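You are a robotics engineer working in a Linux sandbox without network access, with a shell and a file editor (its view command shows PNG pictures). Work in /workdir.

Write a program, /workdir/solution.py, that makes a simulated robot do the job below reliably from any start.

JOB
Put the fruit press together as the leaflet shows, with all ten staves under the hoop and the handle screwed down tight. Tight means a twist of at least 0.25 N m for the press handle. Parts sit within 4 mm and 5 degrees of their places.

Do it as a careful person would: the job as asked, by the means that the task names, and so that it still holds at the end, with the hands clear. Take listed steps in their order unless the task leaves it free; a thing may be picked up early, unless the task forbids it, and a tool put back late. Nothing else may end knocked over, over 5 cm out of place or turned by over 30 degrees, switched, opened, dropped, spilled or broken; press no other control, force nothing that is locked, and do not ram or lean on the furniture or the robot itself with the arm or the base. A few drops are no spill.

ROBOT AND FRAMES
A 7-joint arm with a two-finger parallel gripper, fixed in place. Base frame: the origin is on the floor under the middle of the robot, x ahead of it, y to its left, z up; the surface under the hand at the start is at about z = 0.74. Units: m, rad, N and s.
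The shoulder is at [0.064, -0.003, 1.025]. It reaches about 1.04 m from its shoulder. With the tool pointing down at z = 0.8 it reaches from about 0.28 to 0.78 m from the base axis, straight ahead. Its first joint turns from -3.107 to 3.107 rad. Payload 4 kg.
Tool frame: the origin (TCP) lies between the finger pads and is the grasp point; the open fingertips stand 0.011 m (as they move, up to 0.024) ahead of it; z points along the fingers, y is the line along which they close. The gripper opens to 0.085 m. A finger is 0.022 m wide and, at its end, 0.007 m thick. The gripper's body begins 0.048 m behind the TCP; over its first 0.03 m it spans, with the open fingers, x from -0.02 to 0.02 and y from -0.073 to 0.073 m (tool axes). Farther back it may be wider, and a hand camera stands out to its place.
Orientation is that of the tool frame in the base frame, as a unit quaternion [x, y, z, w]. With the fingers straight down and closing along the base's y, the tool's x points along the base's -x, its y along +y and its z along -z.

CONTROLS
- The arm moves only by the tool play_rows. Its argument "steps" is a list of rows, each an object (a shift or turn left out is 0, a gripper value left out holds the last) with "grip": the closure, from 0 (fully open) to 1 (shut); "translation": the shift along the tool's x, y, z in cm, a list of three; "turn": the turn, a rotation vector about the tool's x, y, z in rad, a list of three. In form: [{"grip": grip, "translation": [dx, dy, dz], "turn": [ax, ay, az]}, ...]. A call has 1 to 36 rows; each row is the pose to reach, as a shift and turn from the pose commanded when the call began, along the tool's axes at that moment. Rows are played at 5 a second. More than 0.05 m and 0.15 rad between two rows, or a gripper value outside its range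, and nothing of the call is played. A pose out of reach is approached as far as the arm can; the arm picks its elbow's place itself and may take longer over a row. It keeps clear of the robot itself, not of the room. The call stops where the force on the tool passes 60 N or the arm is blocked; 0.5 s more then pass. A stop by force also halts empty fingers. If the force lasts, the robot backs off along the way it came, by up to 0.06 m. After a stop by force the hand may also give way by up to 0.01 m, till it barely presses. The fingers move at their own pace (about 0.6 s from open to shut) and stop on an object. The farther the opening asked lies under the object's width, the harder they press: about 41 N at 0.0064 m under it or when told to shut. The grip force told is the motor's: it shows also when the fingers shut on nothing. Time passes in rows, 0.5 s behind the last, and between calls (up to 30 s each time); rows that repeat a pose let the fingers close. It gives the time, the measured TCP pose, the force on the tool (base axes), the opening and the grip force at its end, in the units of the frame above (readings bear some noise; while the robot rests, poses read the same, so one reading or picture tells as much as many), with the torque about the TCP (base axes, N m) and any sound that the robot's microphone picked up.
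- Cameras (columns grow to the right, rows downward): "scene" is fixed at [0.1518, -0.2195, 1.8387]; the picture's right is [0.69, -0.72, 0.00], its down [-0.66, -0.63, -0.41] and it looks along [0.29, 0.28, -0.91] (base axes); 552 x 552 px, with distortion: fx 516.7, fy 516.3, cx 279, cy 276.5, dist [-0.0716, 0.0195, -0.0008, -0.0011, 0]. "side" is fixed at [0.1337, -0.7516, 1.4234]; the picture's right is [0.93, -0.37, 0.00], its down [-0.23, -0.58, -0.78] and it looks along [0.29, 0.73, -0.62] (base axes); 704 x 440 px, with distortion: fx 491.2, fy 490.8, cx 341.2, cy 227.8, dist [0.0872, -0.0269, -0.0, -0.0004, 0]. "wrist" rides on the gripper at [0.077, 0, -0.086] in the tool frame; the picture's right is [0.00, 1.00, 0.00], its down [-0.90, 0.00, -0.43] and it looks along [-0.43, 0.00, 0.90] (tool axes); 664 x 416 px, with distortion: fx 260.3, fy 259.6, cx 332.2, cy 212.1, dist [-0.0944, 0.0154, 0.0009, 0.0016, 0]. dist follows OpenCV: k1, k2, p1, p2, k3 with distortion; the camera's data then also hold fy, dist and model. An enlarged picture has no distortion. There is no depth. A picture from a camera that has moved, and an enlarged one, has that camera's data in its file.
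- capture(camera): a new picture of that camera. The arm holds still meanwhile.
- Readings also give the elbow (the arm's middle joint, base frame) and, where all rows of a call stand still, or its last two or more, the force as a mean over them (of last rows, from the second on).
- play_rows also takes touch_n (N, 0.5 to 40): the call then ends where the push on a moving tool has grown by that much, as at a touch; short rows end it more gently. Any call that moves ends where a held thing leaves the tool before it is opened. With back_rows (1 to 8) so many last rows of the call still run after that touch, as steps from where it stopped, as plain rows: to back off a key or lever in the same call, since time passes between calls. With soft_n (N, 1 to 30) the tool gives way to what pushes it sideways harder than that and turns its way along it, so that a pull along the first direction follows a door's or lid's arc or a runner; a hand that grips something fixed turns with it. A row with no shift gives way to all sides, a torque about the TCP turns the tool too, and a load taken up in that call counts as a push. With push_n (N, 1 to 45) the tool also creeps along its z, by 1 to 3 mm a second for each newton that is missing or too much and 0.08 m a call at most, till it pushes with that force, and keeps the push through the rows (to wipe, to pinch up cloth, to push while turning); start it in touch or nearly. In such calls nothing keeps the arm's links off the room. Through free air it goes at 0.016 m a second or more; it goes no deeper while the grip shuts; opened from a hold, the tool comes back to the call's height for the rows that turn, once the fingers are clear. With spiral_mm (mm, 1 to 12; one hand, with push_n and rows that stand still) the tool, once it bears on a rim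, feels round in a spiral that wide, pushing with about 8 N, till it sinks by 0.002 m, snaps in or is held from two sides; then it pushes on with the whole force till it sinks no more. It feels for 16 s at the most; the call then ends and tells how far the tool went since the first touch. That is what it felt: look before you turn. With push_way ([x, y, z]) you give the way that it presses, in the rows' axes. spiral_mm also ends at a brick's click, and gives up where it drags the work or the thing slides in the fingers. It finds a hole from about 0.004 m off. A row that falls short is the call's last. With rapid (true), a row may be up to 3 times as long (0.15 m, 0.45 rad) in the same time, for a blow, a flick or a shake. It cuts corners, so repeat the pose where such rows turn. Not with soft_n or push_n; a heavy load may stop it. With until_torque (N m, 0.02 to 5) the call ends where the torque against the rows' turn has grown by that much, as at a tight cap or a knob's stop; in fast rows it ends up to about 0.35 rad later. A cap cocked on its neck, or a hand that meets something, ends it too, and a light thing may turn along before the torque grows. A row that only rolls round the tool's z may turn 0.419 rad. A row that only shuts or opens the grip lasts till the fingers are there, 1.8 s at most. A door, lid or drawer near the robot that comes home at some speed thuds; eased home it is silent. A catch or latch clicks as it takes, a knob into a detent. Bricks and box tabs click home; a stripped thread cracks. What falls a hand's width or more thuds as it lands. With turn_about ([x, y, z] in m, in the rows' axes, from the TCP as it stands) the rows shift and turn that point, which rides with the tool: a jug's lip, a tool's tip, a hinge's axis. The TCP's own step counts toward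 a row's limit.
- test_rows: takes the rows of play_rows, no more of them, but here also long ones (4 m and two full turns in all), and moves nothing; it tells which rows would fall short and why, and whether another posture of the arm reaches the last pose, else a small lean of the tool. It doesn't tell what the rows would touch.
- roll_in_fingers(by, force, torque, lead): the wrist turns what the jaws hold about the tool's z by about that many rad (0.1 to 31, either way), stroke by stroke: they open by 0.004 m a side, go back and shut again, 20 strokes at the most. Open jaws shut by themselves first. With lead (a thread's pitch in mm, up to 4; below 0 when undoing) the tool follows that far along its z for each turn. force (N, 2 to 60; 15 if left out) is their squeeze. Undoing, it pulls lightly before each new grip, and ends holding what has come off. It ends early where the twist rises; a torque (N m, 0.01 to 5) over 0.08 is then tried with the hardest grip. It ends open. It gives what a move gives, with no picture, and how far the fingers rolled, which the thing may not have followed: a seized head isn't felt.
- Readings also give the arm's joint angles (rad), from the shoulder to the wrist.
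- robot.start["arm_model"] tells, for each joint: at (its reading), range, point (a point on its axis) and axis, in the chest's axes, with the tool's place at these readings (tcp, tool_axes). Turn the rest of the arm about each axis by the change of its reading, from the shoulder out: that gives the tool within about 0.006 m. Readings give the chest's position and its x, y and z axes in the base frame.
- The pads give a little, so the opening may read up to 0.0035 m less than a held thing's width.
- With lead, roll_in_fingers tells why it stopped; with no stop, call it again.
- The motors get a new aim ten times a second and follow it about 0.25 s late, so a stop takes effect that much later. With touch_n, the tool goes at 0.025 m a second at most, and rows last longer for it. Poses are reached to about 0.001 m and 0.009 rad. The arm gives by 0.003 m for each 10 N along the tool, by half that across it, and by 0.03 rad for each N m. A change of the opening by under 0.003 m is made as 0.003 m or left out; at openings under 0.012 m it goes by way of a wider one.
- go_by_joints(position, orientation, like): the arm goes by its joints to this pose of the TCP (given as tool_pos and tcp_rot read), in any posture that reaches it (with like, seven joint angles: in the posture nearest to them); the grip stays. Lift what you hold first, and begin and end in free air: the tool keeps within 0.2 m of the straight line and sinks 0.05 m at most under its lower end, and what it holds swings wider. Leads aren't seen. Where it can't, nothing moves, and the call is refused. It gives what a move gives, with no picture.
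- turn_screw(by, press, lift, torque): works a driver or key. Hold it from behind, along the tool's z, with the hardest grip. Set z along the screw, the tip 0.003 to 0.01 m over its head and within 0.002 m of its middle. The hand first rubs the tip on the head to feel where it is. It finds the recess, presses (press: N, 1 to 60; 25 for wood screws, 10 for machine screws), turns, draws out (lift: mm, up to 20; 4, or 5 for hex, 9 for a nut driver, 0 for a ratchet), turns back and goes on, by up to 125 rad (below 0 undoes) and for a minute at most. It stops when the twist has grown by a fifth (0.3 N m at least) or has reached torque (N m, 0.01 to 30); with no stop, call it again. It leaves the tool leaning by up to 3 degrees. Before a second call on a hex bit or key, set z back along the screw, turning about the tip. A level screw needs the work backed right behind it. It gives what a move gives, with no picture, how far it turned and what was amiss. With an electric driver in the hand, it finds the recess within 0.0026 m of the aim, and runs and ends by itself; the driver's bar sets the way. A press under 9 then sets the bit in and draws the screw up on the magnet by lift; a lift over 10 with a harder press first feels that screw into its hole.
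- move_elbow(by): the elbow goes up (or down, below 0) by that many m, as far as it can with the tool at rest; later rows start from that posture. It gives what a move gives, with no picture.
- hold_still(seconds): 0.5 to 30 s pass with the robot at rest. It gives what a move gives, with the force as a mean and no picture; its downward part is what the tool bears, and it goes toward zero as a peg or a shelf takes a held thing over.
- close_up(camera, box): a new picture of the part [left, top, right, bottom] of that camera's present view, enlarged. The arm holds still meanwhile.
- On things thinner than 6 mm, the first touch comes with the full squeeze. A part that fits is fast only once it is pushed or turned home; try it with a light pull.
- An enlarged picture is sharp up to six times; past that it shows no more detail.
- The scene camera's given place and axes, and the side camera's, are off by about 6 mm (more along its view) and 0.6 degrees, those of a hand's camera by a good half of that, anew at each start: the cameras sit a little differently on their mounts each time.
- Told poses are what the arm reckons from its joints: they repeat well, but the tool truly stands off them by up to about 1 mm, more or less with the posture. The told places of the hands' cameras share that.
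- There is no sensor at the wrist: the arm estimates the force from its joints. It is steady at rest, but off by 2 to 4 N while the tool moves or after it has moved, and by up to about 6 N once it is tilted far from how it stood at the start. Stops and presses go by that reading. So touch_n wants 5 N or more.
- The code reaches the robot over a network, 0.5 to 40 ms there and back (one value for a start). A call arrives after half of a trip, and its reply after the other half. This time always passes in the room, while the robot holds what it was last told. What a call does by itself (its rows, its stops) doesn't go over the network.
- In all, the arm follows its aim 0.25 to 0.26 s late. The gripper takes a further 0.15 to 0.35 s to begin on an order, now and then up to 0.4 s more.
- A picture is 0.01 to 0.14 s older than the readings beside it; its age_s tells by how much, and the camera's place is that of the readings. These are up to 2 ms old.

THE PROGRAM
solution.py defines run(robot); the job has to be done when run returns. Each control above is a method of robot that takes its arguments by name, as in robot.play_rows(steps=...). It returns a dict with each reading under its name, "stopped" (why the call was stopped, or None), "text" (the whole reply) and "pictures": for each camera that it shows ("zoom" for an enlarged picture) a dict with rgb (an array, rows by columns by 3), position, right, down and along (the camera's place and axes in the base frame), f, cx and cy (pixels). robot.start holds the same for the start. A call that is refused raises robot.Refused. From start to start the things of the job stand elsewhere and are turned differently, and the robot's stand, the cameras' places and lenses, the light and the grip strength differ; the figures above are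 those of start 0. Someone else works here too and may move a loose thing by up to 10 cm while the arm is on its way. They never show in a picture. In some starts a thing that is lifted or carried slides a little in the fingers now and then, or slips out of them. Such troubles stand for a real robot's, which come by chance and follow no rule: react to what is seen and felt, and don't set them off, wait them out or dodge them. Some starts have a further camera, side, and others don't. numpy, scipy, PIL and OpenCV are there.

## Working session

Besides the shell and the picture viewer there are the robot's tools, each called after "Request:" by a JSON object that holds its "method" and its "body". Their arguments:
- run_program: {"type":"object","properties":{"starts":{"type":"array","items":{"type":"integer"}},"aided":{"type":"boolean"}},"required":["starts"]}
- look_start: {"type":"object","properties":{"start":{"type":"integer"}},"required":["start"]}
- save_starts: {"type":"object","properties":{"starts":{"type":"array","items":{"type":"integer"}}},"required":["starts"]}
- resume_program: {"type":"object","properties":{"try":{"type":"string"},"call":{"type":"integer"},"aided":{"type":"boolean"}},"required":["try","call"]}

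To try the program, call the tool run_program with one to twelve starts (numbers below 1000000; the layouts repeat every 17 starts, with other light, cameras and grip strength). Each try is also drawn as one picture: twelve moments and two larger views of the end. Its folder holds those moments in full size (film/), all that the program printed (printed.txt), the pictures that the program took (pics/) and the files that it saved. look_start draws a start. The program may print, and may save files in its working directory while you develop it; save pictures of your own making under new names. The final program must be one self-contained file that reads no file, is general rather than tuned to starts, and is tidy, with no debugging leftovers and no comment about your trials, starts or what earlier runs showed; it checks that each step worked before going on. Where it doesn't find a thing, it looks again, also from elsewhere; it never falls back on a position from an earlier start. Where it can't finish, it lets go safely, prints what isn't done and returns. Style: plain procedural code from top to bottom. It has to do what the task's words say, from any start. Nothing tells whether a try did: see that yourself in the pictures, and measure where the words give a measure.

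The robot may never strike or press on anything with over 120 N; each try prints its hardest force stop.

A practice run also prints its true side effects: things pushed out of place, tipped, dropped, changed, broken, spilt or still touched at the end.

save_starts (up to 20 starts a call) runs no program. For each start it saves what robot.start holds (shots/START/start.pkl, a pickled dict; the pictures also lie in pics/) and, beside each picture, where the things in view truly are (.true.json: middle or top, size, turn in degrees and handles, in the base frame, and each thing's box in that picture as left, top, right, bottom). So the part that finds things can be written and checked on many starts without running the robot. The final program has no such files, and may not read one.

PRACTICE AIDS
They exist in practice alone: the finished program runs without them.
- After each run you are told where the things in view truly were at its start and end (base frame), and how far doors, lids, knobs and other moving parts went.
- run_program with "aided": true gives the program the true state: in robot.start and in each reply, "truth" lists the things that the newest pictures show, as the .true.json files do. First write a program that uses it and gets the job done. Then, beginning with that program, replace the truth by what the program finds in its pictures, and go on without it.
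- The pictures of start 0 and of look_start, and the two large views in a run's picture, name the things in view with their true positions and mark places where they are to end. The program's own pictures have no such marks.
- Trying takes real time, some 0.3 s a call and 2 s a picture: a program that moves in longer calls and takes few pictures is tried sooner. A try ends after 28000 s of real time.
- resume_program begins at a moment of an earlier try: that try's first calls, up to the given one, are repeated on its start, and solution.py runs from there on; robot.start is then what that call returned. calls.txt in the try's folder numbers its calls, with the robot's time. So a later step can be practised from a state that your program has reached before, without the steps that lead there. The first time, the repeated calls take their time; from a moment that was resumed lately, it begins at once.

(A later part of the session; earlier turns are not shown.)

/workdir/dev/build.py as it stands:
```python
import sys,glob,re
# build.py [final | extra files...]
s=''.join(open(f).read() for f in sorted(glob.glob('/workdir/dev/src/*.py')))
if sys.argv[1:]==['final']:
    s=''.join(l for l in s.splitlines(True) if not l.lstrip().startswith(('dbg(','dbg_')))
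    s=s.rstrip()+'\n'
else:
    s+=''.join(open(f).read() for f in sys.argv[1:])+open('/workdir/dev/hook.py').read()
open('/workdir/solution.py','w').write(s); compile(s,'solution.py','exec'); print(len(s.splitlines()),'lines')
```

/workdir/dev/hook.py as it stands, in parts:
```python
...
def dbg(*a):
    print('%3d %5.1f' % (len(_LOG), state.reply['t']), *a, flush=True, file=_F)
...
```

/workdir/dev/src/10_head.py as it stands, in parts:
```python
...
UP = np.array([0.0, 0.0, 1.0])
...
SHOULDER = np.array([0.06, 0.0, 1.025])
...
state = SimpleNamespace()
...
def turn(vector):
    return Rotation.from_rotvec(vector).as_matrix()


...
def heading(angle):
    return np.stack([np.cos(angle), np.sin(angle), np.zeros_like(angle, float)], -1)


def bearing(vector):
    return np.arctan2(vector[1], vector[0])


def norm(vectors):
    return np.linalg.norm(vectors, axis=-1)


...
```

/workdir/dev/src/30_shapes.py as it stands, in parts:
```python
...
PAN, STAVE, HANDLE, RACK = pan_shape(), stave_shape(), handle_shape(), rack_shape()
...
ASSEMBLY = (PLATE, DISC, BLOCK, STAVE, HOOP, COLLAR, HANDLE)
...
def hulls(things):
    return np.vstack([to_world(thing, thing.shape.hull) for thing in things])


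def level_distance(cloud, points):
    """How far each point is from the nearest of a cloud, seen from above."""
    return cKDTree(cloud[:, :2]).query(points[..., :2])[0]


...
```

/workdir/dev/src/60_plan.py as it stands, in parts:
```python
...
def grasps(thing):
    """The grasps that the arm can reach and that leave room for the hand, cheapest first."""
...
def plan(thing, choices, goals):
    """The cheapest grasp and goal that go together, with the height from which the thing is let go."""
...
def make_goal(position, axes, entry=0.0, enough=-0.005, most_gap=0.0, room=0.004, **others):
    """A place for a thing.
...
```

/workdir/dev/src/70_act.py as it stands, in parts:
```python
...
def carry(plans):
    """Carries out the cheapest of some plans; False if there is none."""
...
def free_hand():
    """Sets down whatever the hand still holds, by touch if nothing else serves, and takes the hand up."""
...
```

Request:
{"method": "run_program", "body": {"starts": [127,133,134,135,136,137,138,139,140]}}

```text
start 127: the program ran to its end; ended at 698 s after 407 calls; force stops 0; side effects: none; picture: runs/023_start127/film.png
truly, at the start (base frame, m): oak stave middle [0.519, 0.218, 0.787], turned -90.0 degrees; oak stave middle [0.67, 0.376, 0.787], turned -20.0 degrees; oak stave middle [0.636, 0.187, 0.787], turned 23.0 degrees; oak stave middle [0.516, 0.505, 0.787], turned 16.0 degrees; oak stave middle [0.476, 0.134, 0.787], turned 35.0 degrees; oak stave middle [0.587, 0.136, 0.787], turned -8.0 degrees; oak stave middle [0.279, 0.096, 0.787], turned 78.0 degrees; oak stave middle [0.376, 0.231, 0.787], turned -148.0 degrees; oak stave middle [0.726, 0.323, 0.787], turned -88.0 degrees; oak stave middle [0.635, 0.415, 0.787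], turned 10.0 degrees; drain plate middle [0.493, -0.289, 0.749], turned -84.0 degrees; pressing disc middle [0.75, -0.214, 0.754], turned -90.0 degrees; pressure block middle [0.4, 0.514, 0.752], turned -49.0 degrees; pressure block middle [0.725, 0.575, 0.752], turned 18.0 degrees; basket hoop middle [0.776, -0.021, 0.749], turned 153.0 degrees; thrust collar middle [0.726, -0.344, 0.746], turned -118.0 degrees
truly, at the end (base frame, m): oak stave middle [0.522, 0.066, 0.83], turned -90.0 degrees; oak stave middle [0.585, -0.021, 0.83], turned -18.0 degrees; oak stave middle [0.522, -0.066, 0.83], turned 90.0 degrees; oak stave middle [0.459, 0.02, 0.83], turned -18.0 degrees; oak stave middle [0.459, -0.02, 0.83], turned 18.0 degrees; oak stave middle [0.483, 0.053, 0.83], turned -54.0 degrees; oak stave middle [0.483, -0.053, 0.83], turned 54.0 degrees; oak stave middle [0.561, 0.053, 0.83], turned -126.0 degrees; oak stave middle [0.585, 0.02, 0.83], turned -162.0 degrees; oak stave middle [0.561, -0.054, 0.83], turned -54.0 degrees; drain plate middle [0.522, 0.0, 0.808], turned -85.0 degrees; pressing disc middle [0.522, -0.001, 0.831], turned -106.0 degrees; pressure block middle [0.523, 0.0, 0.857], turned -100.0 degrees; pressure block middle [0.522, 0.0, 0.881], turned 17.0 degrees; basket hoop middle [0.522, -0.001, 0.872], turned 168.0 degrees; thrust collar middle [0.522, -0.001, 0.899], turned -87.0 degrees
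The press is put together and its handle is tight.
real 2167 cpu 109 MB 297

start 133: the program ran to its end; ended at 768 s after 442 calls; force stops 0; side effects: none; picture: runs/023_start133/film.png
truly, at the start (base frame, m): oak stave middle [0.55, 0.119, 0.787], turned -72.0 degrees; oak stave middle [0.715, 0.187, 0.787], turned -134.0 degrees; oak stave middle [0.737, -0.001, 0.787], turned 117.0 degrees; oak stave middle [0.421, 0.142, 0.787], turned 151.0 degrees; oak stave middle [0.486, 0.026, 0.787], turned -111.0 degrees; oak stave middle [0.422, -0.008, 0.787], turned 124.0 degrees; oak stave middle [0.776, -0.106, 0.787], turned -38.0 degrees; oak stave middle [0.572, 0.059, 0.787], turned 11.0 degrees; oak stave middle [0.729, -0.069, 0.787], turned 161.0 degrees; oak stave middle [0.703, 0.104, 0.787], turned -65.0 degrees; drain plate middle [0.49, -0.353, 0.749], turned 113.0 degrees; pressing disc middle [0.655, -0.284, 0.754], turned -1.0 degrees; pressure block middle [0.461, 0.265, 0.752], turned -78.0 degrees; pressure block middle [0.71, 0.346, 0.752], turned 80.0 degrees; basket hoop middle [0.931, -0.115, 0.749], turned -75.0 degrees; thrust collar middle [0.709, -0.454, 0.746], turned 153.0 degrees
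truly, at the end (base frame, m): oak stave middle [0.572, -0.166, 0.83], turned -90.0 degrees; oak stave middle [0.51, -0.121, 0.83], turned -162.0 degrees; oak stave middle [0.533, -0.047, 0.83], turned 126.0 degrees; oak stave middle [0.51, -0.08, 0.83], turned 162.0 degrees; oak stave middle [0.533, -0.153, 0.83], turned -126.0 degrees; oak stave middle [0.611, -0.153, 0.83], turned 126.0 degrees; oak stave middle [0.635, -0.079, 0.83], turned 18.0 degrees; oak stave middle [0.611, -0.046, 0.83], turned 54.0 degrees; oak stave middle [0.635, -0.12, 0.83], turned 162.0 degrees; oak stave middle [0.572, -0.034, 0.83], turned -91.0 degrees; drain plate middle [0.573, -0.1, 0.808], turned 112.0 degrees; pressing disc middle [0.572, -0.1, 0.831], turned 0.0 degrees; pressure block middle [0.572, -0.099, 0.857], turned -95.0 degrees; pressure block middle [0.572, -0.1, 0.881], turned 50.0 degrees; basket hoop middle [0.573, -0.1, 0.872], turned -105.0 degrees; thrust collar middle [0.573, -0.1, 0.899], turned 168.0 degrees
Setback: the stave has slipped from the grip.
The press is put together and its handle is tight.
real 2436 cpu 148 MB 297

start 134: the program ran to its end; ended at 718 s after 421 calls; force stops 0; side effects: none; picture: runs/023_start134/film.png
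truly, at the start (base frame, m): oak stave middle [0.608, 0.085, 0.787], turned -161.0 degrees; oak stave middle [0.438, 0.332, 0.787], turned -162.0 degrees; oak stave middle [0.386, 0.33, 0.787], turned 8.0 degrees; oak stave middle [0.394, 0.112, 0.787], turned -116.0 degrees; oak stave middle [0.479, 0.141, 0.787], turned -156.0 degrees; oak stave middle [0.741, 0.082, 0.787], turned 141.0 degrees; oak stave middle [0.724, 0.528, 0.787], turned 109.0 degrees; oak stave middle [0.649, 0.402, 0.787], turned -122.0 degrees; oak stave middle [0.341, 0.22, 0.787], turned -65.0 degrees; oak stave middle [0.425, 0.014, 0.787], turned -147.0 degrees; drain plate middle [0.413, -0.332, 0.749], turned 80.0 degrees; pressing disc middle [0.566, -0.305, 0.754], turned -87.0 degrees; pressure block middle [0.547, 0.523, 0.752], turned 66.0 degrees; pressure block middle [0.538, 0.44, 0.752], turned 104.0 degrees; basket hoop middle [0.856, -0.164, 0.749], turned 12.0 degrees; thrust collar middle [0.745, -0.346, 0.746], turned 149.0 degrees
truly, at the end (base frame, m): oak stave middle [0.509, -0.079, 0.83], turned 162.0 degrees; oak stave middle [0.61, -0.154, 0.83], turned 126.0 degrees; oak stave middle [0.634, -0.12, 0.83], turned -18.0 degrees; oak stave middle [0.533, -0.153, 0.83], turned -126.0 degrees; oak stave middle [0.611, -0.047, 0.83], turned -126.0 degrees; oak stave middle [0.533, -0.046, 0.83], turned 126.0 degrees; oak stave middle [0.635, -0.079, 0.83], turned 18.0 degrees; oak stave middle [0.572, -0.166, 0.83], turned -90.0 degrees; oak stave middle [0.572, -0.034, 0.83], turned -90.0 degrees; oak stave middle [0.509, -0.12, 0.83], turned -162.0 degrees; drain plate middle [0.573, -0.1, 0.808], turned 65.0 degrees; pressing disc middle [0.573, -0.1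, 0.831], turned -88.0 degrees; pressure block middle [0.573, -0.1, 0.857], turned 20.0 degrees; pressure block middle [0.572, -0.1, 0.881], turned 58.0 degrees; basket hoop middle [0.572, -0.1, 0.872], turned 12.0 degrees; thrust collar middle [0.573, -0.1, 0.899], turned 164.0 degrees
The press is put together and its handle is tight.
real 2195 cpu 107 MB 297

start 135: the program ran to its end; ended at 915 s after 520 calls; force stops 0; side effects: none; picture: runs/023_start135/film.png
truly, at the start (base frame, m): oak stave middle [0.434, 0.155, 0.787], turned 149.0 degrees; oak stave middle [0.549, -0.05, 0.787], turned -45.0 degrees; oak stave middle [0.68, 0.227, 0.787], turned 62.0 degrees; oak stave middle [0.765, 0.173, 0.787], turned -112.0 degrees; oak stave middle [0.395, 0.031, 0.787], turned -84.0 degrees; oak stave middle [0.639, -0.022, 0.787], turned -125.0 degrees; oak stave middle [0.633, 0.354, 0.787], turned 120.0 degrees; oak stave middle [0.677, 0.037, 0.787], turned -85.0 degrees; oak stave middle [0.472, 0.063, 0.787], turned 53.0 degrees; oak stave middle [0.529, 0.397, 0.787], turned 167.0 degrees; drain plate middle [0.391, -0.293, 0.749], turned 93.0 degrees; pressing disc middle [0.762, -0.459, 0.754], turned -126.0 degrees; pressure block middle [0.75, 0.271, 0.752], turned 113.0 degrees; pressure block middle [0.345, 0.173, 0.752], turned -19.0 degrees; basket hoop middle [0.867, -0.182, 0.749], turned -176.0 degrees; thrust collar middle [0.486, -0.522, 0.746], turned 123.0 degrees
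truly, at the end (base frame, m): oak stave middle [0.572, -0.266, 0.83], turned 90.0 degrees; oak stave middle [0.611, -0.253, 0.83], turned -54.0 degrees; oak stave middle [0.635, -0.179, 0.83], turned 18.0 degrees; oak stave middle [0.635, -0.221, 0.83], turned 162.0 degrees; oak stave middle [0.572, -0.134, 0.83], turned -90.0 degrees; oak stave middle [0.51, -0.221, 0.83], turned -162.0 degrees; oak stave middle [0.533, -0.147, 0.83], turned 126.0 degrees; oak stave middle [0.533, -0.254, 0.83], turned -126.0 degrees; oak stave middle [0.611, -0.147, 0.83], turned 54.0 degrees; oak stave middle [0.509, -0.18, 0.83], turned 162.0 degrees; drain plate middle [0.572, -0.2, 0.808], turned 94.0 degrees; pressing disc middle [0.572, -0.2, 0.831], turned -141.0 degrees; pressure block middle [0.571, -0.201, 0.881], turned 98.0 degrees; pressure block middle [0.572, -0.2, 0.857], turned -71.0 degrees; basket hoop middle [0.573, -0.2, 0.872], turned 169.0 degrees; thrust collar middle [0.572, -0.2, 0.899], turned 135.0 degrees
Setback: the block has slipped from the grip.
Setback: the stave has slipped from the grip.
The press is put together and its handle is tight.
real 2570 cpu 156 MB 329

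start 136: the program ran to its end; ended at 680 s after 398 calls; force stops 0; side effects: none; picture: runs/023_start136/film.png
truly, at the start (base frame, m): oak stave middle [0.476, 0.119, 0.787], turned -102.0 degrees; oak stave middle [0.594, 0.093, 0.787], turned 155.0 degrees; oak stave middle [0.658, 0.478, 0.787], turned -50.0 degrees; oak stave middle [0.498, 0.077, 0.787], turned 139.0 degrees; oak stave middle [0.321, 0.097, 0.787], turned -152.0 degrees; oak stave middle [0.343, -0.013, 0.787], turned -26.0 degrees; oak stave middle [0.423, 0.108, 0.787], turned -145.0 degrees; oak stave middle [0.678, 0.128, 0.787], turned 52.0 degrees; oak stave middle [0.356, 0.048, 0.787], turned 109.0 degrees; oak stave middle [0.403, 0.221, 0.787], turned 113.0 degrees; drain plate middle [0.462, -0.344, 0.749], turned 169.0 degrees; pressing disc middle [0.691, -0.235, 0.754], turned -68.0 degrees; pressure block middle [0.27, 0.364, 0.752], turned 20.0 degrees; pressure block middle [0.683, 0.224, 0.752], turned 164.0 degrees; basket hoop middle [0.756, -0.049, 0.749], turned 9.0 degrees; thrust collar middle [0.318, -0.085, 0.746], turned -91.0 degrees
truly, at the end (base frame, m): oak stave middle [0.561, 0.004, 0.83], turned -126.0 degrees; oak stave middle [0.484, 0.003, 0.83], turned 126.0 degrees; oak stave middle [0.56, -0.103, 0.83], turned -54.0 degrees; oak stave middle [0.585, -0.07, 0.83], turned 162.0 degrees; oak stave middle [0.459, -0.07, 0.83], turned -162.0 degrees; oak stave middle [0.459, -0.03, 0.83], turned -18.0 degrees; oak stave middle [0.584, -0.03, 0.83], turned -162.0 degrees; oak stave middle [0.483, -0.103, 0.83], turned 54.0 degrees; oak stave middle [0.522, -0.116, 0.83], turned 90.0 degrees; oak stave middle [0.522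, 0.016, 0.83], turned 90.0 degrees; drain plate middle [0.522, -0.05, 0.808], turned 166.0 degrees; pressing disc middle [0.522, -0.05, 0.831], turned -64.0 degrees; pressure block middle [0.523, -0.05, 0.881], turned -39.0 degrees; pressure block middle [0.522, -0.05, 0.857], turned 133.0 degrees; basket hoop middle [0.522, -0.05, 0.872], turned 9.0 degrees; thrust collar middle [0.522, -0.049, 0.899], turned -90.0 degrees
The press is put together and its handle is tight.
real 2155 cpu 129 MB 297

start 137: the program ran to its end; ended at 777 s after 427 calls; force stops 0; side effects: none; picture: runs/023_start137/film.png
truly, at the start (base frame, m): oak stave middle [0.313, 0.121, 0.787], turned 23.0 degrees; oak stave middle [0.342, 0.01, 0.787], turned -72.0 degrees; oak stave middle [0.709, 0.109, 0.787], turned 144.0 degrees; oak stave middle [0.534, 0.508, 0.787], turned -100.0 degrees; oak stave middle [0.597, 0.499, 0.787], turned -158.0 degrees; oak stave middle [0.639, 0.229, 0.787], turned 173.0 degrees; oak stave middle [0.639, 0.377, 0.787], turned -176.0 degrees; oak stave middle [0.714, 0.306, 0.787], turned 110.0 degrees; oak stave middle [0.348, 0.069, 0.787], turned 65.0 degrees; oak stave middle [0.322, 0.349, 0.787], turned -30.0 degrees; drain plate middle [0.43, -0.338, 0.749], turned -107.0 degrees; pressing disc middle [0.697, -0.338, 0.754], turned -151.0 degrees; pressure block middle [0.522, 0.429, 0.752], turned 67.0 degrees; pressure block middle [0.714, 0.435, 0.752], turned 70.0 degrees; basket hoop middle [0.779, -0.102, 0.749], turned -100.0 degrees; thrust collar middle [0.475, -0.453, 0.746], turned -116.0 degrees
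truly, at the end (base frame, m): oak stave middle [0.561, -0.047, 0.83], turned 54.0 degrees; oak stave middle [0.522, -0.034, 0.83], turned -90.0 degrees; oak stave middle [0.459, -0.08, 0.83], turned 162.0 degrees; oak stave middle [0.459, -0.12, 0.83], turned -162.0 degrees; oak stave middle [0.584, -0.079, 0.83], turned -162.0 degrees; oak stave middle [0.56, -0.153, 0.83], turned 126.0 degrees; oak stave middle [0.585, -0.121, 0.83], turned 162.0 degrees; oak stave middle [0.522, -0.164, 0.831], turned 90.0 degrees; oak stave middle [0.483, -0.153, 0.83], turned 54.0 degrees; oak stave middle [0.483, -0.047, 0.83], turned -54.0 degrees; drain plate middle [0.521, -0.1, 0.808], turned -107.0 degrees; pressing disc middle [0.523, -0.1, 0.831], turned -165.0 degrees; pressure block middle [0.522, -0.1, 0.857], turned 111.0 degrees; pressure block middle [0.522, -0.1, 0.881], turned 55.0 degrees; basket hoop middle [0.522, -0.1, 0.873], turned -70.0 degrees; thrust collar middle [0.523, -0.1, 0.899], turned -89.0 degrees
The press is put together and its handle is tight.
real 2161 cpu 99 MB 297

start 138: the program ran to its end; ended at 702 s after 404 calls; force stops 0; side effects: none; picture: runs/023_start138/film.png
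truly, at the start (base frame, m): oak stave middle [0.539, -0.022, 0.787], turned 40.0 degrees; oak stave middle [0.683, 0.079, 0.787], turned 2.0 degrees; oak stave middle [0.446, 0.267, 0.787], turned -55.0 degrees; oak stave middle [0.734, 0.401, 0.787], turned -84.0 degrees; oak stave middle [0.402, -0.131, 0.787], turned 120.0 degrees; oak stave middle [0.512, 0.037, 0.787], turned 133.0 degrees; oak stave middle [0.481, -0.022, 0.787], turned -31.0 degrees; oak stave middle [0.356, 0.051, 0.787], turned -175.0 degrees; oak stave middle [0.484, 0.408, 0.787], turned 35.0 degrees; oak stave middle [0.678, 0.284, 0.787], turned -165.0 degrees; drain plate middle [0.405, -0.403, 0.749], turned 103.0 degrees; pressing disc middle [0.672, -0.421, 0.754], turned 21.0 degrees; pressure block middle [0.624, 0.415, 0.752], turned -18.0 degrees; pressure block middle [0.405, 0.367, 0.752], turned -54.0 degrees; basket hoop middle [0.835, -0.206, 0.749], turned -157.0 degrees; thrust collar middle [0.556, -0.335, 0.746], turned 86.0 degrees
truly, at the end (base frame, m): oak stave middle [0.533, -0.203, 0.83], turned 54.0 degrees; oak stave middle [0.61, -0.203, 0.83], turned -54.0 degrees; oak stave middle [0.572, -0.084, 0.83], turned -90.0 degrees; oak stave middle [0.635, -0.171, 0.83], turned -18.0 degrees; oak stave middle [0.572, -0.216, 0.83], turned 90.0 degrees; oak stave middle [0.534, -0.097, 0.83], turned 126.0 degrees; oak stave middle [0.509, -0.13, 0.83], turned -18.0 degrees; oak stave middle [0.635, -0.13, 0.83], turned -162.0 degrees; oak stave middle [0.611, -0.097, 0.83], turned 54.0 degrees; oak stave middle [0.51, -0.17, 0.83], turned -162.0 degrees; drain plate middle [0.571, -0.149, 0.808], turned 103.0 degrees; pressing disc middle [0.571, -0.15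, 0.831], turned 5.0 degrees; pressure block middle [0.572, -0.151, 0.857], turned -63.0 degrees; pressure block middle [0.572, -0.15, 0.881], turned -53.0 degrees; basket hoop middle [0.572, -0.15, 0.872], turned -157.0 degrees; thrust collar middle [0.572, -0.151, 0.899], turned 99.0 degrees
The press is put together and its handle is tight.
real 2335 cpu 108 MB 297

start 139: the program ran to its end; ended at 707 s after 406 calls; force stops 0; side effects: none; picture: runs/023_start139/film.png
truly, at the start (base frame, m): oak stave middle [0.378, 0.191, 0.787], turned 127.0 degrees; oak stave middle [0.527, 0.098, 0.787], turned -164.0 degrees; oak stave middle [0.667, 0.081, 0.787], turned -10.0 degrees; oak stave middle [0.368, 0.307, 0.787], turned 24.0 degrees; oak stave middle [0.682, 0.401, 0.787], turned -17.0 degrees; oak stave middle [0.738, 0.098, 0.787], turned -91.0 degrees; oak stave middle [0.56, 0.051, 0.787], turned 118.0 degrees; oak stave middle [0.344, 0.42, 0.787], turned -180.0 degrees; oak stave middle [0.516, 0.474, 0.787], turned 157.0 degrees; oak stave middle [0.656, 0.335, 0.787], turned 3.0 degrees; drain plate middle [0.515, -0.299, 0.749], turned 166.0 degrees; pressing disc middle [0.482, -0.451, 0.754], turned 87.0 degrees; pressure block middle [0.654, 0.498, 0.752], turned -8.0 degrees; pressure block middle [0.529, 0.547, 0.752], turned 36.0 degrees; basket hoop middle [0.817, -0.203, 0.749], turned -80.0 degrees; thrust collar middle [0.686, -0.326, 0.746], turned -88.0 degrees
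truly, at the end (base frame, m): oak stave middle [0.533, -0.047, 0.83], turned 126.0 degrees; oak stave middle [0.509, -0.12, 0.83], turned -162.0 degrees; oak stave middle [0.611, -0.153, 0.83], turned -54.0 degrees; oak stave middle [0.611, -0.046, 0.83], turned 54.0 degrees; oak stave middle [0.634, -0.079, 0.83], turned 18.0 degrees; oak stave middle [0.572, -0.035, 0.831], turned -90.0 degrees; oak stave middle [0.572, -0.166, 0.83], turned 90.0 degrees; oak stave middle [0.509, -0.079, 0.83], turned 162.0 degrees; oak stave middle [0.534, -0.153, 0.83], turned 54.0 degrees; oak stave middle [0.634, -0.121, 0.83], turned -18.0 degrees; drain plate middle [0.571, -0.101, 0.808], turned 166.0 degrees; pressing disc middle [0.572, -0.1, 0.831], turned 86.0 degrees; pressure block middle [0.572, -0.1, 0.881], turned -82.0 degrees; pressure block middle [0.572, -0.1, 0.857], turned -10.0 degrees; basket hoop middle [0.572, -0.1, 0.873], turned -141.0 degrees; thrust collar middle [0.572, -0.101, 0.899], turned -72.0 degrees
The press is put together and its handle is tight.
real 2127 cpu 103 MB 297

start 140: the program ran to its end; ended at 771 s after 457 calls; force stops 0; side effects: none; picture: runs/023_start140/film.png
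truly, at the start (base frame, m): oak stave middle [0.412, 0.114, 0.787], turned -6.0 degrees; oak stave middle [0.717, 0.417, 0.787], turned 43.0 degrees; oak stave middle [0.446, 0.249, 0.787], turned -87.0 degrees; oak stave middle [0.418, 0.432, 0.787], turned -45.0 degrees; oak stave middle [0.578, 0.476, 0.787], turned -36.0 degrees; oak stave middle [0.637, 0.091, 0.787], turned -159.0 degrees; oak stave middle [0.404, 0.229, 0.787], turned 10.0 degrees; oak stave middle [0.732, 0.049, 0.787], turned -126.0 degrees; oak stave middle [0.37, 0.417, 0.787], turned 25.0 degrees; oak stave middle [0.571, 0.105, 0.787], turned -41.0 degrees; drain plate middle [0.388, -0.274, 0.749], turned 7.0 degrees; pressing disc middle [0.739, -0.249, 0.754], turned -119.0 degrees; pressure block middle [0.704, 0.316, 0.752], turned -50.0 degrees; pressure block middle [0.53, 0.547, 0.752], turned -83.0 degrees; basket hoop middle [0.867, -0.046, 0.749], turned 75.0 degrees; thrust collar middle [0.527, -0.414, 0.746], turned 177.0 degrees
truly, at the end (base frame, m): oak stave middle [0.611, -0.104, 0.83], turned -54.0 degrees; oak stave middle [0.634, -0.03, 0.83], turned 18.0 degrees; oak stave middle [0.572, 0.016, 0.83], turned -90.0 degrees; oak stave middle [0.533, 0.003, 0.83], turned -54.0 degrees; oak stave middle [0.509, -0.03, 0.83], turned -18.0 degrees; oak stave middle [0.509, -0.07, 0.83], turned -162.0 degrees; oak stave middle [0.635, -0.07, 0.83], turned -18.0 degrees; oak stave middle [0.533, -0.102, 0.831], turned -126.0 degrees; oak stave middle [0.611, 0.003, 0.83], turned 54.0 degrees; oak stave middle [0.572, -0.116, 0.83], turned -90.0 degrees; drain plate middle [0.572, -0.049, 0.808], turned 7.0 degrees; pressing disc middle [0.572, -0.05, 0.831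], turned -133.0 degrees; pressure block middle [0.571, -0.05, 0.857], turned -64.0 degrees; pressure block middle [0.572, -0.05, 0.881], turned -83.0 degrees; basket hoop middle [0.573, -0.05, 0.873], turned 90.0 degrees; thrust collar middle [0.572, -0.05, 0.899], turned -170.0 degrees
Setback: the stave has slipped from the grip.
The press is put together and its handle is tight.
real 2336 cpu 114 MB 297
```

```bash
cd /workdir/dev && cat inject.py && for d in ../runs/023_*; do echo $d elbow $(grep -c move_elbow $d/calls.txt) gbj $(grep -c go_by_joints $d/calls.txt) $(grep " handle " $d/dbg.txt | grep -v -E "plan|pick|is_at|fallen" | tail -1) maxlean $(grep " plan " $d/dbg.txt | sed 's/.*lean \([^ ]*\) .*/\1/' | sort -n | tail -1) $(grep -c "stopped.*torque" $d/dbg.txt); done
```

```text
# ---- development only: lets go of carried parts at random
import random as _rd
_real_play_rows = None
class _Dropper:
    def __init__(s, r):
        s.r = r; s.start = r.start; s.Refused = r.Refused; s.rng = _rd.Random(SEED + float(np.sum(r.start['pictures']['wrist']['rgb']))); s.plan = None; s.was = None; s.n = 0
    def __getattr__(s, n):
        return getattr(s.r, n)
    def play_rows(s, **k):
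        if state.held is None:
            s.was = None
        elif s.was is None:
            s.was = True; s.calls = 0
            p = P_STAVE if state.held.shape is STAVE else 0.6 if state.held.shape in (HOOP, HANDLE) else P_OTHER
            s.plan = s.rng.choices([0, 1], [0.2, 0.8])[0] if s.rng.random() < p and (s.n < MOST or state.held.shape in (HOOP, COLLAR, HANDLE) and s.n < MOST + 4) else None
        if state.held is not None:
            s.calls += 1
            if s.plan == s.calls - 1:
                rows = [dict(r) for r in k['steps']]; j = s.rng.randrange(min(max(len(rows) - 2, 1), 8)); s.n += 1
                rows[j]['grip'] = float(np.clip(1 - (state.width + 0.014) / FULL_OPENING, 0, 1))
                rows = rows[:j + 4]
                r = s.r.play_rows(steps=rows + [rows[-1]] * (j + 4 - len(rows)))
                dbg('INJECT', state.held.shape.name, s.plan, j, len(k['steps']), r['tool_pos'], r.get('heard'))
                return s.r.play_rows(steps=[{'grip': 1.0}])
        return s.r.play_rows(**k)
SEED, P_STAVE, P_OTHER, MOST = 3, 0.35, 0.25, 7
_plain_run = run
def run(robot):
    _plain_run(_Dropper(robot))
def screw_down(handle):
    pass
MOST_SETBACKS = 9
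_plain_stand_up, _dragged = stand_up, []
def stand_up(thing):
    if thing.shape is STAVE and not _dragged and middle_of(thing)[2] < state.table + 0.01:
        _dragged.append(1); dbg('forced drag', drag(thing), middle_of(thing))
    return _plain_stand_up(thing)
../runs/023_start127 elbow 1 gbj 1 405 695.3 handle 164.5 2.585 0.9 maxlean 0.6 2
../runs/023_start133 elbow 0 gbj 0 440 766.0 handle 165.0 2.666 0.92 maxlean 0.6 2
../runs/023_start134 elbow 1 gbj 0 419 715.5 handle 164.7 2.288 0.89 maxlean 0.6 2
../runs/023_start135 elbow 0 gbj 0 518 912.0 handle 164.9 2.387 0.89 maxlean 0.98 2
../runs/023_start136 elbow 1 gbj 0 396 678.0 handle 164.6 2.511 0.9 maxlean 0.6 2
../runs/023_start137 elbow 2 gbj 0 425 774.2 handle 165.3 2.386 0.84 maxlean 0.6 2
../runs/023_start138 elbow 1 gbj 0 402 699.8 handle 165.4 2.34 0.85 maxlean 0.6 3
../runs/023_start139 elbow 1 gbj 0 404 704.7 handle 164.9 2.532 0.88 maxlean 0.6 2
../runs/023_start140 elbow 0 gbj 0 455 768.4 handle 164.7 2.52 0.89 maxlean 0.6 2
```

```bash
cd /workdir/dev && cat > far.py <<'E'


# ---- development only: first carries parts far out or far in, then does the job
_plain_find, _shoved = find_parts, []
def find_parts(shift):
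    _plain_find(shift)
    if _shoved:
        return
    _shoved.append(1)
    rad = lambda t: norm((t.position - SHOULDER)[:2])
    for shape in ASSEMBLY:
        for t in (max((t for t in state.things if t.shape is shape), key=rad), min((t for t in state.things if t.shape is shape), key=rad)):
            if 0.33 < rad(t) < 0.76 or id(t) in _shoved:
                continue
            _shoved.append(id(t))
            out = bearing(t.position - SHOULDER) + (np.pi if rad(t) < 0.4 else 0)
            others = np.vstack([state.clutter[state.clutter[:, 2] < state.table + 0.12], hulls(o for o in state.things if o is not t)])
            for d, da in product((0.1, 0.085, 0.07), (0, 0.4, -0.4, 0.8, -0.8)):
                p = t.position + d * heading(out + da)
                if p[0] < 0.27 or abs(p[1]) > 0.66 or p[0] > 1.0 or level_distance(others, p) < shape.radius + 0.02:
                    continue
                goals = [make_goal(p, turn(UP * k * np.pi / 12), on_press=False, most_gap=0.004 * (shape is not STAVE)) for k in range(24)]
                dbg('SHOVE', shape.name, t.position, p, norm((p - SHOULDER)[:2]))
                if carry([plan(t, grasps(t), goals)]):
                    break
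    state.visited = []
    free_hand()
    _plain_find(shift)
def screw_down(handle):
    pass
E
python3 build.py far.py
```

```text
1636 lines
```

Request:
{"method": "run_program", "body": {"starts": [144,145,147,149,150,151,152,153], "aided": true}}

```text
start 144: the program ran to its end; ended at 948 s after 586 calls; force stops 0; side effects: none; picture: runs/024_start144/film.png
truly, at the start (base frame, m): oak stave middle [0.519, 0.218, 0.787], turned -90.0 degrees; oak stave middle [0.67, 0.376, 0.787], turned -20.0 degrees; oak stave middle [0.636, 0.187, 0.787], turned 23.0 degrees; oak stave middle [0.516, 0.505, 0.787], turned 16.0 degrees; oak stave middle [0.476, 0.134, 0.787], turned 35.0 degrees; oak stave middle [0.587, 0.136, 0.787], turned -8.0 degrees; oak stave middle [0.279, 0.096, 0.787], turned 78.0 degrees; oak stave middle [0.376, 0.231, 0.787], turned -148.0 degrees; oak stave middle [0.726, 0.323, 0.787], turned -88.0 degrees; oak stave middle [0.635, 0.415, 0.787], turned 10.0 degrees; drain plate middle [0.493, -0.289, 0.749], turned -84.0 degrees; pressing disc middle [0.75, -0.214, 0.754], turned -90.0 degrees; pressure block middle [0.4, 0.514, 0.752], turned -49.0 degrees; pressure block middle [0.725, 0.575, 0.752], turned 18.0 degrees; basket hoop middle [0.776, -0.021, 0.749], turned 153.0 degrees; thrust collar middle [0.726, -0.344, 0.746], turned -118.0 degrees
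truly, at the end (base frame, m): oak stave middle [0.522, 0.066, 0.83], turned -91.0 degrees; oak stave middle [0.585, -0.021, 0.83], turned -18.0 degrees; oak stave middle [0.522, -0.065, 0.831], turned 90.0 degrees; oak stave middle [0.46, 0.02, 0.831], turned -18.0 degrees; oak stave middle [0.46, -0.02, 0.83], turned 18.0 degrees; oak stave middle [0.483, 0.053, 0.83], turned -54.0 degrees; oak stave middle [0.483, -0.053, 0.831], turned 54.0 degrees; oak stave middle [0.561, 0.053, 0.83], turned -126.0 degrees; oak stave middle [0.585, 0.02, 0.83], turned -162.0 degrees; oak stave middle [0.56, -0.053, 0.83], turned -54.0 degrees; drain plate middle [0.522, 0.0, 0.808], turned -85.0 degrees; pressing disc middle [0.521, 0.0, 0.831], turned -81.0 degrees; pressure block middle [0.522, 0.0, 0.857], turned -51.0 degrees; pressure block middle [0.522, 0.0, 0.881], turned 72.0 degrees; basket hoop middle [0.523, 0.0, 0.873], turned 153.0 degrees; thrust collar middle [0.523, 0.0, 0.899], turned -75.0 degrees
Setback: the pressing disc has slipped from the grip.
Setback: the block is not where it was seen.
Setback: the arm was stopped on its way.
Setback: the hand was stopped on its way up.
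Setback: the stave has slipped from the grip.
Setback: the collar has slipped from the grip.
The press is put together and its handle is tight.
real 1931 cpu 182 MB 305

start 145: the program ran to its end; ended at 691 s after 409 calls; force stops 0; side effects: none; picture: runs/024_start145/film.png
truly, at the start (base frame, m): oak stave middle [0.587, 0.2, 0.787], turned -4.0 degrees; oak stave middle [0.699, 0.477, 0.787], turned 119.0 degrees; oak stave middle [0.683, 0.245, 0.787], turned 85.0 degrees; oak stave middle [0.525, 0.598, 0.787], turned 114.0 degrees; oak stave middle [0.673, 0.529, 0.787], turned 6.0 degrees; oak stave middle [0.42, 0.566, 0.787], turned 68.0 degrees; oak stave middle [0.705, 0.286, 0.787], turned 23.0 degrees; oak stave middle [0.416, 0.666, 0.787], turned -4.0 degrees; oak stave middle [0.687, 0.184, 0.787], turned -31.0 degrees; oak stave middle [0.632, 0.259, 0.787], turned -124.0 degrees; drain plate middle [0.346, -0.128, 0.749], turned -3.0 degrees; pressing disc middle [0.635, -0.169, 0.754], turned -87.0 degrees; pressure block middle [0.371, 0.273, 0.752], turned 73.0 degrees; pressure block middle [0.35, 0.518, 0.752], turned 14.0 degrees; basket hoop middle [0.766, 0.057, 0.749], turned 174.0 degrees; thrust collar middle [0.499, -0.137, 0.746], turned -77.0 degrees
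truly, at the end (base frame, m): oak stave middle [0.46, 0.071, 0.83], turned -18.0 degrees; oak stave middle [0.561, -0.003, 0.83], turned 126.0 degrees; oak stave middle [0.585, 0.029, 0.83], turned 161.0 degrees; oak stave middle [0.522, -0.016, 0.83], turned 90.0 degrees; oak stave middle [0.585, 0.07, 0.83], turned 18.0 degrees; oak stave middle [0.483, -0.003, 0.83], turned 54.0 degrees; oak stave middle [0.561, 0.103, 0.83], turned 54.0 degrees; oak stave middle [0.459, 0.03, 0.83], turned 18.0 degrees; oak stave middle [0.483, 0.103, 0.83], turned -54.0 degrees; oak stave middle [0.522, 0.116, 0.83], turned -90.0 degrees; drain plate middle [0.522, 0.05, 0.808], turned -1.0 degrees; pressing disc middle [0.522, 0.05, 0.831], turned -102.0 degrees; pressure block middle [0.523, 0.05, 0.857], turned 58.0 degrees; pressure block middle [0.522, 0.05, 0.881], turned -46.0 degrees; basket hoop middle [0.522, 0.05, 0.872], turned 175.0 degrees; thrust collar middle [0.522, 0.05, 0.899], turned -64.0 degrees
The press is put together and its handle is tight.
real 1501 cpu 99 MB 297

start 147: the program ran to its end; ended at 2225 s after 1068 calls; force stops 0; side effects: none; picture: runs/024_start147/film.png
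truly, at the start (base frame, m): oak stave middle [0.525, -0.045, 0.787], turned -82.0 degrees; oak stave middle [0.604, 0.362, 0.787], turned -173.0 degrees; oak stave middle [0.39, 0.285, 0.787], turned -19.0 degrees; oak stave middle [0.57, 0.321, 0.787], turned 100.0 degrees; oak stave middle [0.412, 0.337, 0.787], turned -120.0 degrees; oak stave middle [0.368, -0.038, 0.787], turned -101.0 degrees; oak stave middle [0.703, -0.055, 0.787], turned -31.0 degrees; oak stave middle [0.444, -0.135, 0.787], turned 102.0 degrees; oak stave middle [0.463, 0.048, 0.787], turned -180.0 degrees; oak stave middle [0.779, -0.084, 0.787], turned -177.0 degrees; drain plate middle [0.557, -0.402, 0.749], turned -142.0 degrees; pressing disc middle [0.598, -0.554, 0.754], turned 0.0 degrees; pressure block middle [0.62, 0.441, 0.752], turned 109.0 degrees; pressure block middle [0.353, 0.193, 0.752], turned -22.0 degrees; basket hoop middle [0.875, -0.239, 0.749], turned 33.0 degrees; thrust collar middle [0.73, -0.388, 0.746], turned -19.0 degrees
truly, at the end (base frame, m): oak stave middle [0.572, -0.134, 0.83], turned -90.0 degrees; oak stave middle [0.611, -0.253, 0.83], turned 126.0 degrees; oak stave middle [0.509, -0.18, 0.83], turned -18.0 degrees; oak stave middle [0.534, -0.253, 0.83], turned 54.0 degrees; oak stave middle [0.509, -0.22, 0.83], turned -162.0 degrees; oak stave middle [0.272, -0.066, 0.787], turned -105.0 degrees; oak stave middle [0.572, -0.266, 0.83], turned -90.0 degrees; oak stave middle [0.533, -0.147, 0.83], turned 126.0 degrees; oak stave middle [0.61, -0.147, 0.83], turned -126.0 degrees; oak stave middle [0.635, -0.179, 0.83], turned -162.0 degrees; drain plate middle [0.571, -0.2, 0.808], turned -141.0 degrees; pressing disc middle [0.572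, -0.2, 0.831], turned 0.0 degrees; pressure block middle [0.571, -0.2, 0.881], turned 64.0 degrees; pressure block middle [0.572, -0.2, 0.857], turned -69.0 degrees; basket hoop middle [0.971, -0.268, 0.749], turned 20.0 degrees; thrust collar middle [0.73, -0.388, 0.746], turned -19.0 degrees
Setback: the hoop is not where it was put.
Setback: no stave is to be seen where the hand can get at it.
Setback: no stave is to be seen where the hand can get at it.
Setback: no stave is to be seen where the hand can get at it.
Setback: no stave is to be seen where the hand can get at it.
Setback: no stave is to be seen where the hand can get at it.
Setback: no stave is to be seen where the hand can get at it.
Setback: no stave is to be seen where the hand can get at it.
Setback: no stave is to be seen where the hand can get at it.
Setback: no stave is to be seen where the hand can get at it.
Setback: no stave is to be seen where the hand can get at it.
Setback: no stave is to be seen where the hand can get at it.
Setback: no stave is to be seen where the hand can get at it.
Not done: fit stave, fit hoop, fit collar, fit handle, tighten handle
real 3964 cpu 706 MB 396

start 149: the program ran to its end; ended at 2806 s after 1202 calls; force stops 0; side effects: none; picture: runs/024_start149/film.png
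truly, at the start (base frame, m): oak stave middle [0.76, -0.088, 0.787], turned 135.0 degrees; oak stave middle [0.352, 0.22, 0.787], turned -153.0 degrees; oak stave middle [0.561, -0.124, 0.787], turned -9.0 degrees; oak stave middle [0.717, 0.287, 0.787], turned 158.0 degrees; oak stave middle [0.724, 0.021, 0.787], turned -18.0 degrees; oak stave middle [0.671, 0.096, 0.787], turned -88.0 degrees; oak stave middle [0.588, 0.251, 0.787], turned -98.0 degrees; oak stave middle [0.31, -0.083, 0.787], turned 6.0 degrees; oak stave middle [0.782, 0.097, 0.787], turned -152.0 degrees; oak stave middle [0.766, -0.135, 0.787], turned -111.0 degrees; drain plate middle [0.384, -0.515, 0.749], turned -53.0 degrees; pressing disc middle [0.728, -0.552, 0.754], turned -5.0 degrees; pressure block middle [0.457, 0.087, 0.752], turned -162.0 degrees; pressure block middle [0.617, 0.356, 0.752], turned 124.0 degrees; basket hoop middle [0.896, -0.343, 0.749], turned 146.0 degrees; thrust collar middle [0.362, -0.279, 0.746], turned 14.0 degrees
truly, at the end (base frame, m): oak stave middle [0.572, -0.366, 0.83], turned 90.0 degrees; oak stave middle [0.51, -0.279, 0.83], turned 162.0 degrees; oak stave middle [0.509, -0.32, 0.83], turned 18.0 degrees; oak stave middle [0.611, -0.247, 0.83], turned 54.0 degrees; oak stave middle [0.533, -0.247, 0.83], turned -54.0 degrees; oak stave middle [0.533, -0.353, 0.83], turned -126.0 degrees; oak stave middle [0.572, -0.234, 0.83], turned -90.0 degrees; oak stave middle [0.273, -0.005, 0.787], turned 0.0 degrees; oak stave middle [0.635, -0.28, 0.83], turned -162.0 degrees; oak stave middle [0.611, -0.353, 0.83], turned -54.0 degrees; drain plate middle [0.572, -0.301, 0.808], turned -53.0 degrees; pressing disc middle [0.572, -0.3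, 0.831], turned -21.0 degrees; pressure block middle [0.572, -0.299, 0.857], turned 153.0 degrees; pressure block middle [0.572, -0.299, 0.881], turned 64.0 degrees; basket hoop middle [0.991, -0.303, 0.749], turned 119.0 degrees; thrust collar middle [0.362, -0.279, 0.746], turned 14.0 degrees
Setback: the hoop is not where it was put.
Setback: no stave is to be seen where the hand can get at it.
Setback: no stave is to be seen where the hand can get at it.
Setback: no stave is to be seen where the hand can get at it.
Setback: the hoop is not where it was seen.
Setback: no stave is to be seen where the hand can get at it.
Setback: the stave is not where it was seen.
Setback: no stave is to be seen where the hand can get at it.
Setback: no stave is to be seen where the hand can get at it.
Setback: no stave is to be seen where the hand can get at it.
Setback: no stave is to be seen where the hand can get at it.
Setback: no stave is to be seen where the hand can get at it.
Setback: no stave is to be seen where the hand can get at it.
Not done: fit stave, fit hoop, fit collar, fit handle, tighten handle
real 5011 cpu 1020 MB 400

start 150: the program ran to its end; ended at 651 s after 384 calls; force stops 0; side effects: none; picture: runs/024_start150/film.png
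truly, at the start (base frame, m): oak stave middle [0.55, 0.119, 0.787], turned -72.0 degrees; oak stave middle [0.715, 0.187, 0.787], turned -134.0 degrees; oak stave middle [0.737, -0.001, 0.787], turned 117.0 degrees; oak stave middle [0.421, 0.142, 0.787], turned 151.0 degrees; oak stave middle [0.486, 0.026, 0.787], turned -111.0 degrees; oak stave middle [0.422, -0.008, 0.787], turned 124.0 degrees; oak stave middle [0.776, -0.106, 0.787], turned -38.0 degrees; oak stave middle [0.572, 0.059, 0.787], turned 11.0 degrees; oak stave middle [0.729, -0.069, 0.787], turned 161.0 degrees; oak stave middle [0.703, 0.104, 0.787], turned -65.0 degrees; drain plate middle [0.49, -0.353, 0.749], turned 113.0 degrees; pressing disc middle [0.655, -0.284, 0.754], turned -1.0 degrees; pressure block middle [0.461, 0.265, 0.752], turned -78.0 degrees; pressure block middle [0.71, 0.346, 0.752], turned 80.0 degrees; basket hoop middle [0.931, -0.115, 0.749], turned -75.0 degrees; thrust collar middle [0.709, -0.454, 0.746], turned 153.0 degrees
truly, at the end (base frame, m): oak stave middle [0.533, -0.047, 0.83], turned -54.0 degrees; oak stave middle [0.509, -0.121, 0.83], turned -162.0 degrees; oak stave middle [0.572, -0.166, 0.83], turned 90.0 degrees; oak stave middle [0.509, -0.08, 0.83], turned 162.0 degrees; oak stave middle [0.534, -0.153, 0.83], turned -126.0 degrees; oak stave middle [0.611, -0.154, 0.83], turned 126.0 degrees; oak stave middle [0.634, -0.079, 0.83], turned 18.0 degrees; oak stave middle [0.611, -0.047, 0.83], turned 54.0 degrees; oak stave middle [0.635, -0.12, 0.83], turned 162.0 degrees; oak stave middle [0.572, -0.034, 0.83], turned -90.0 degrees; drain plate middle [0.572, -0.1, 0.808], turned 106.0 degrees; pressing disc middle [0.571, -0.1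, 0.831], turned 0.0 degrees; pressure block middle [0.572, -0.1, 0.857], turned -93.0 degrees; pressure block middle [0.572, -0.1, 0.881], turned 50.0 degrees; basket hoop middle [0.572, -0.1, 0.872], turned -10.0 degrees; thrust collar middle [0.572, -0.1, 0.899], turned 163.0 degrees
The press is put together and its handle is tight.
real 1472 cpu 127 MB 297

start 151: the program ran to its end; ended at 892 s after 511 calls; force stops 0; side effects: none; picture: runs/024_start151/film.png
truly, at the start (base frame, m): oak stave middle [0.608, 0.085, 0.787], turned -161.0 degrees; oak stave middle [0.438, 0.332, 0.787], turned -162.0 degrees; oak stave middle [0.386, 0.33, 0.787], turned 8.0 degrees; oak stave middle [0.394, 0.112, 0.787], turned -116.0 degrees; oak stave middle [0.479, 0.141, 0.787], turned -156.0 degrees; oak stave middle [0.741, 0.082, 0.787], turned 141.0 degrees; oak stave middle [0.724, 0.528, 0.787], turned 109.0 degrees; oak stave middle [0.649, 0.402, 0.787], turned -122.0 degrees; oak stave middle [0.341, 0.22, 0.787], turned -65.0 degrees; oak stave middle [0.425, 0.014, 0.787], turned -147.0 degrees; drain plate middle [0.413, -0.332, 0.749], turned 80.0 degrees; pressing disc middle [0.566, -0.305, 0.754], turned -87.0 degrees; pressure block middle [0.547, 0.523, 0.752], turned 66.0 degrees; pressure block middle [0.538, 0.44, 0.752], turned 104.0 degrees; basket hoop middle [0.856, -0.164, 0.749], turned 12.0 degrees; thrust collar middle [0.745, -0.346, 0.746], turned 149.0 degrees
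truly, at the end (base frame, m): oak stave middle [0.51, -0.079, 0.83], turned 162.0 degrees; oak stave middle [0.611, -0.154, 0.83], turned 126.0 degrees; oak stave middle [0.634, -0.121, 0.83], turned -18.0 degrees; oak stave middle [0.533, -0.153, 0.83], turned -126.0 degrees; oak stave middle [0.611, -0.047, 0.83], turned -126.0 degrees; oak stave middle [0.533, -0.047, 0.83], turned 126.0 degrees; oak stave middle [0.635, -0.08, 0.83], turned -162.0 degrees; oak stave middle [0.572, -0.166, 0.83], turned -90.0 degrees; oak stave middle [0.572, -0.034, 0.83], turned -90.0 degrees; oak stave middle [0.509, -0.12, 0.83], turned -162.0 degrees; drain plate middle [0.572, -0.099, 0.808], turned 65.0 degrees; pressing disc middle [0.573, -0.1, 0.831], turned -89.0 degrees; pressure block middle [0.571, -0.1, 0.857], turned 21.0 degrees; pressure block middle [0.573, -0.1, 0.881], turned 59.0 degrees; basket hoop middle [0.572, -0.1, 0.872], turned 13.0 degrees; thrust collar middle [0.573, -0.1, 0.899], turned 164.0 degrees
Setback: the stave has slipped from the grip.
Setback: the pressing disc has slipped from the grip.
Setback: the collar has slipped from the grip.
The press is put together and its handle is tight.
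real 1820 cpu 192 MB 348

start 152: the program ran to its end; ended at 674 s after 398 calls; force stops 0; side effects: none; picture: runs/024_start152/film.png
truly, at the start (base frame, m): oak stave middle [0.434, 0.155, 0.787], turned 149.0 degrees; oak stave middle [0.549, -0.05, 0.787], turned -45.0 degrees; oak stave middle [0.68, 0.227, 0.787], turned 62.0 degrees; oak stave middle [0.765, 0.173, 0.787], turned -112.0 degrees; oak stave middle [0.395, 0.031, 0.787], turned -84.0 degrees; oak stave middle [0.639, -0.022, 0.787], turned -125.0 degrees; oak stave middle [0.633, 0.354, 0.787], turned 120.0 degrees; oak stave middle [0.677, 0.037, 0.787], turned -85.0 degrees; oak stave middle [0.472, 0.063, 0.787], turned 53.0 degrees; oak stave middle [0.529, 0.397, 0.787], turned 167.0 degrees; drain plate middle [0.391, -0.293, 0.749], turned 93.0 degrees; pressing disc middle [0.762, -0.459, 0.754], turned -126.0 degrees; pressure block middle [0.75, 0.271, 0.752], turned 113.0 degrees; pressure block middle [0.345, 0.173, 0.752], turned -19.0 degrees; basket hoop middle [0.867, -0.182, 0.749], turned -176.0 degrees; thrust collar middle [0.486, -0.522, 0.746], turned 123.0 degrees
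truly, at the end (base frame, m): oak stave middle [0.611, -0.253, 0.83], turned 126.0 degrees; oak stave middle [0.635, -0.221, 0.831], turned -17.0 degrees; oak stave middle [0.572, -0.266, 0.83], turned 90.0 degrees; oak stave middle [0.635, -0.18, 0.831], turned -162.0 degrees; oak stave middle [0.533, -0.254, 0.83], turned -126.0 degrees; oak stave middle [0.509, -0.22, 0.83], turned -162.0 degrees; oak stave middle [0.533, -0.147, 0.83], turned 126.0 degrees; oak stave middle [0.572, -0.135, 0.83], turned -90.0 degrees; oak stave middle [0.611, -0.147, 0.83], turned 54.0 degrees; oak stave middle [0.509, -0.179, 0.83], turned 162.0 degrees; drain plate middle [0.573, -0.2, 0.808], turned 93.0 degrees; pressing disc middle [0.573, -0.2, 0.831], turned 176.0 degrees; pressure block middle [0.572, -0.2, 0.881], turned 99.0 degrees; pressure block middle [0.572, -0.2, 0.857], turned -65.0 degrees; basket hoop middle [0.572, -0.201, 0.873], turned -112.0 degrees; thrust collar middle [0.572, -0.2, 0.899], turned 135.0 degrees
The press is put together and its handle is tight.
real 1472 cpu 100 MB 297

start 153: the program ran to its end; ended at 3386 s after 1741 calls; force stops 0; side effects: none; picture: runs/024_start153/film.png
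truly, at the start (base frame, m): oak stave middle [0.476, 0.119, 0.787], turned -102.0 degrees; oak stave middle [0.594, 0.093, 0.787], turned 155.0 degrees; oak stave middle [0.658, 0.478, 0.787], turned -50.0 degrees; oak stave middle [0.498, 0.077, 0.787], turned 139.0 degrees; oak stave middle [0.321, 0.097, 0.787], turned -152.0 degrees; oak stave middle [0.343, -0.013, 0.787], turned -26.0 degrees; oak stave middle [0.423, 0.108, 0.787], turned -145.0 degrees; oak stave middle [0.678, 0.128, 0.787], turned 52.0 degrees; oak stave middle [0.356, 0.048, 0.787], turned 109.0 degrees; oak stave middle [0.403, 0.221, 0.787], turned 113.0 degrees; drain plate middle [0.462, -0.344, 0.749], turned 169.0 degrees; pressing disc middle [0.691, -0.235, 0.754], turned -68.0 degrees; pressure block middle [0.27, 0.364, 0.752], turned 20.0 degrees; pressure block middle [0.683, 0.224, 0.752], turned 164.0 degrees; basket hoop middle [0.756, -0.049, 0.749], turned 9.0 degrees; thrust collar middle [0.318, -0.085, 0.746], turned -91.0 degrees
truly, at the end (base frame, m): oak stave middle [0.561, 0.003, 0.83], turned -126.0 degrees; oak stave middle [0.459, -0.071, 0.83], turned -162.0 degrees; oak stave middle [0.585, -0.071, 0.83], turned -18.0 degrees; oak stave middle [0.561, -0.103, 0.83], turned 126.0 degrees; oak stave middle [0.282, 0.005, 0.787], turned -90.0 degrees; oak stave middle [0.361, 0.378, 0.787], turned -30.0 degrees; oak stave middle [0.522, -0.116, 0.83], turned 90.0 degrees; oak stave middle [0.484, -0.103, 0.83], turned 54.0 degrees; oak stave middle [0.519, -0.178, 0.787], turned 59.0 degrees; oak stave middle [0.585, -0.03, 0.83], turned 18.0 degrees; drain plate middle [0.523, -0.051, 0.808], turned 167.0 degrees; pressing disc middle [0.522, -0.05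, 0.831], turned -51.0 degrees; pressure block middle [0.522, -0.05, 0.857], turned 4.0 degrees; pressure block middle [0.522, -0.05, 0.881], turned 149.0 degrees; basket hoop middle [0.756, -0.049, 0.749], turned 9.0 degrees; thrust collar middle [0.318, -0.085, 0.746], turned -91.0 degrees
Setback: the drain plate has slipped from the grip.
Setback: the fingers did not close on the drain plate.
Setback: no stave is to be seen where the hand can get at it.
Setback: the stave has slipped from the grip.
Setback: no stave is to be seen where the hand can get at it.
Setback: no stave is to be seen where the hand can get at it.
Setback: no stave is to be seen where the hand can get at it.
Setback: no stave is to be seen where the hand can get at it.
Setback: no stave is to be seen where the hand can get at it.
Setback: no stave is to be seen where the hand can get at it.
Setback: no stave is to be seen where the hand can get at it.
Setback: no stave is to be seen where the hand can get at it.
Setback: no stave is to be seen where the hand can get at it.
Setback: no stave is to be seen where the hand can get at it.
Not done: fit stave, fit stave, fit stave, fit hoop, fit collar, fit handle, tighten handle
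real 6131 cpu 938 MB 414
```

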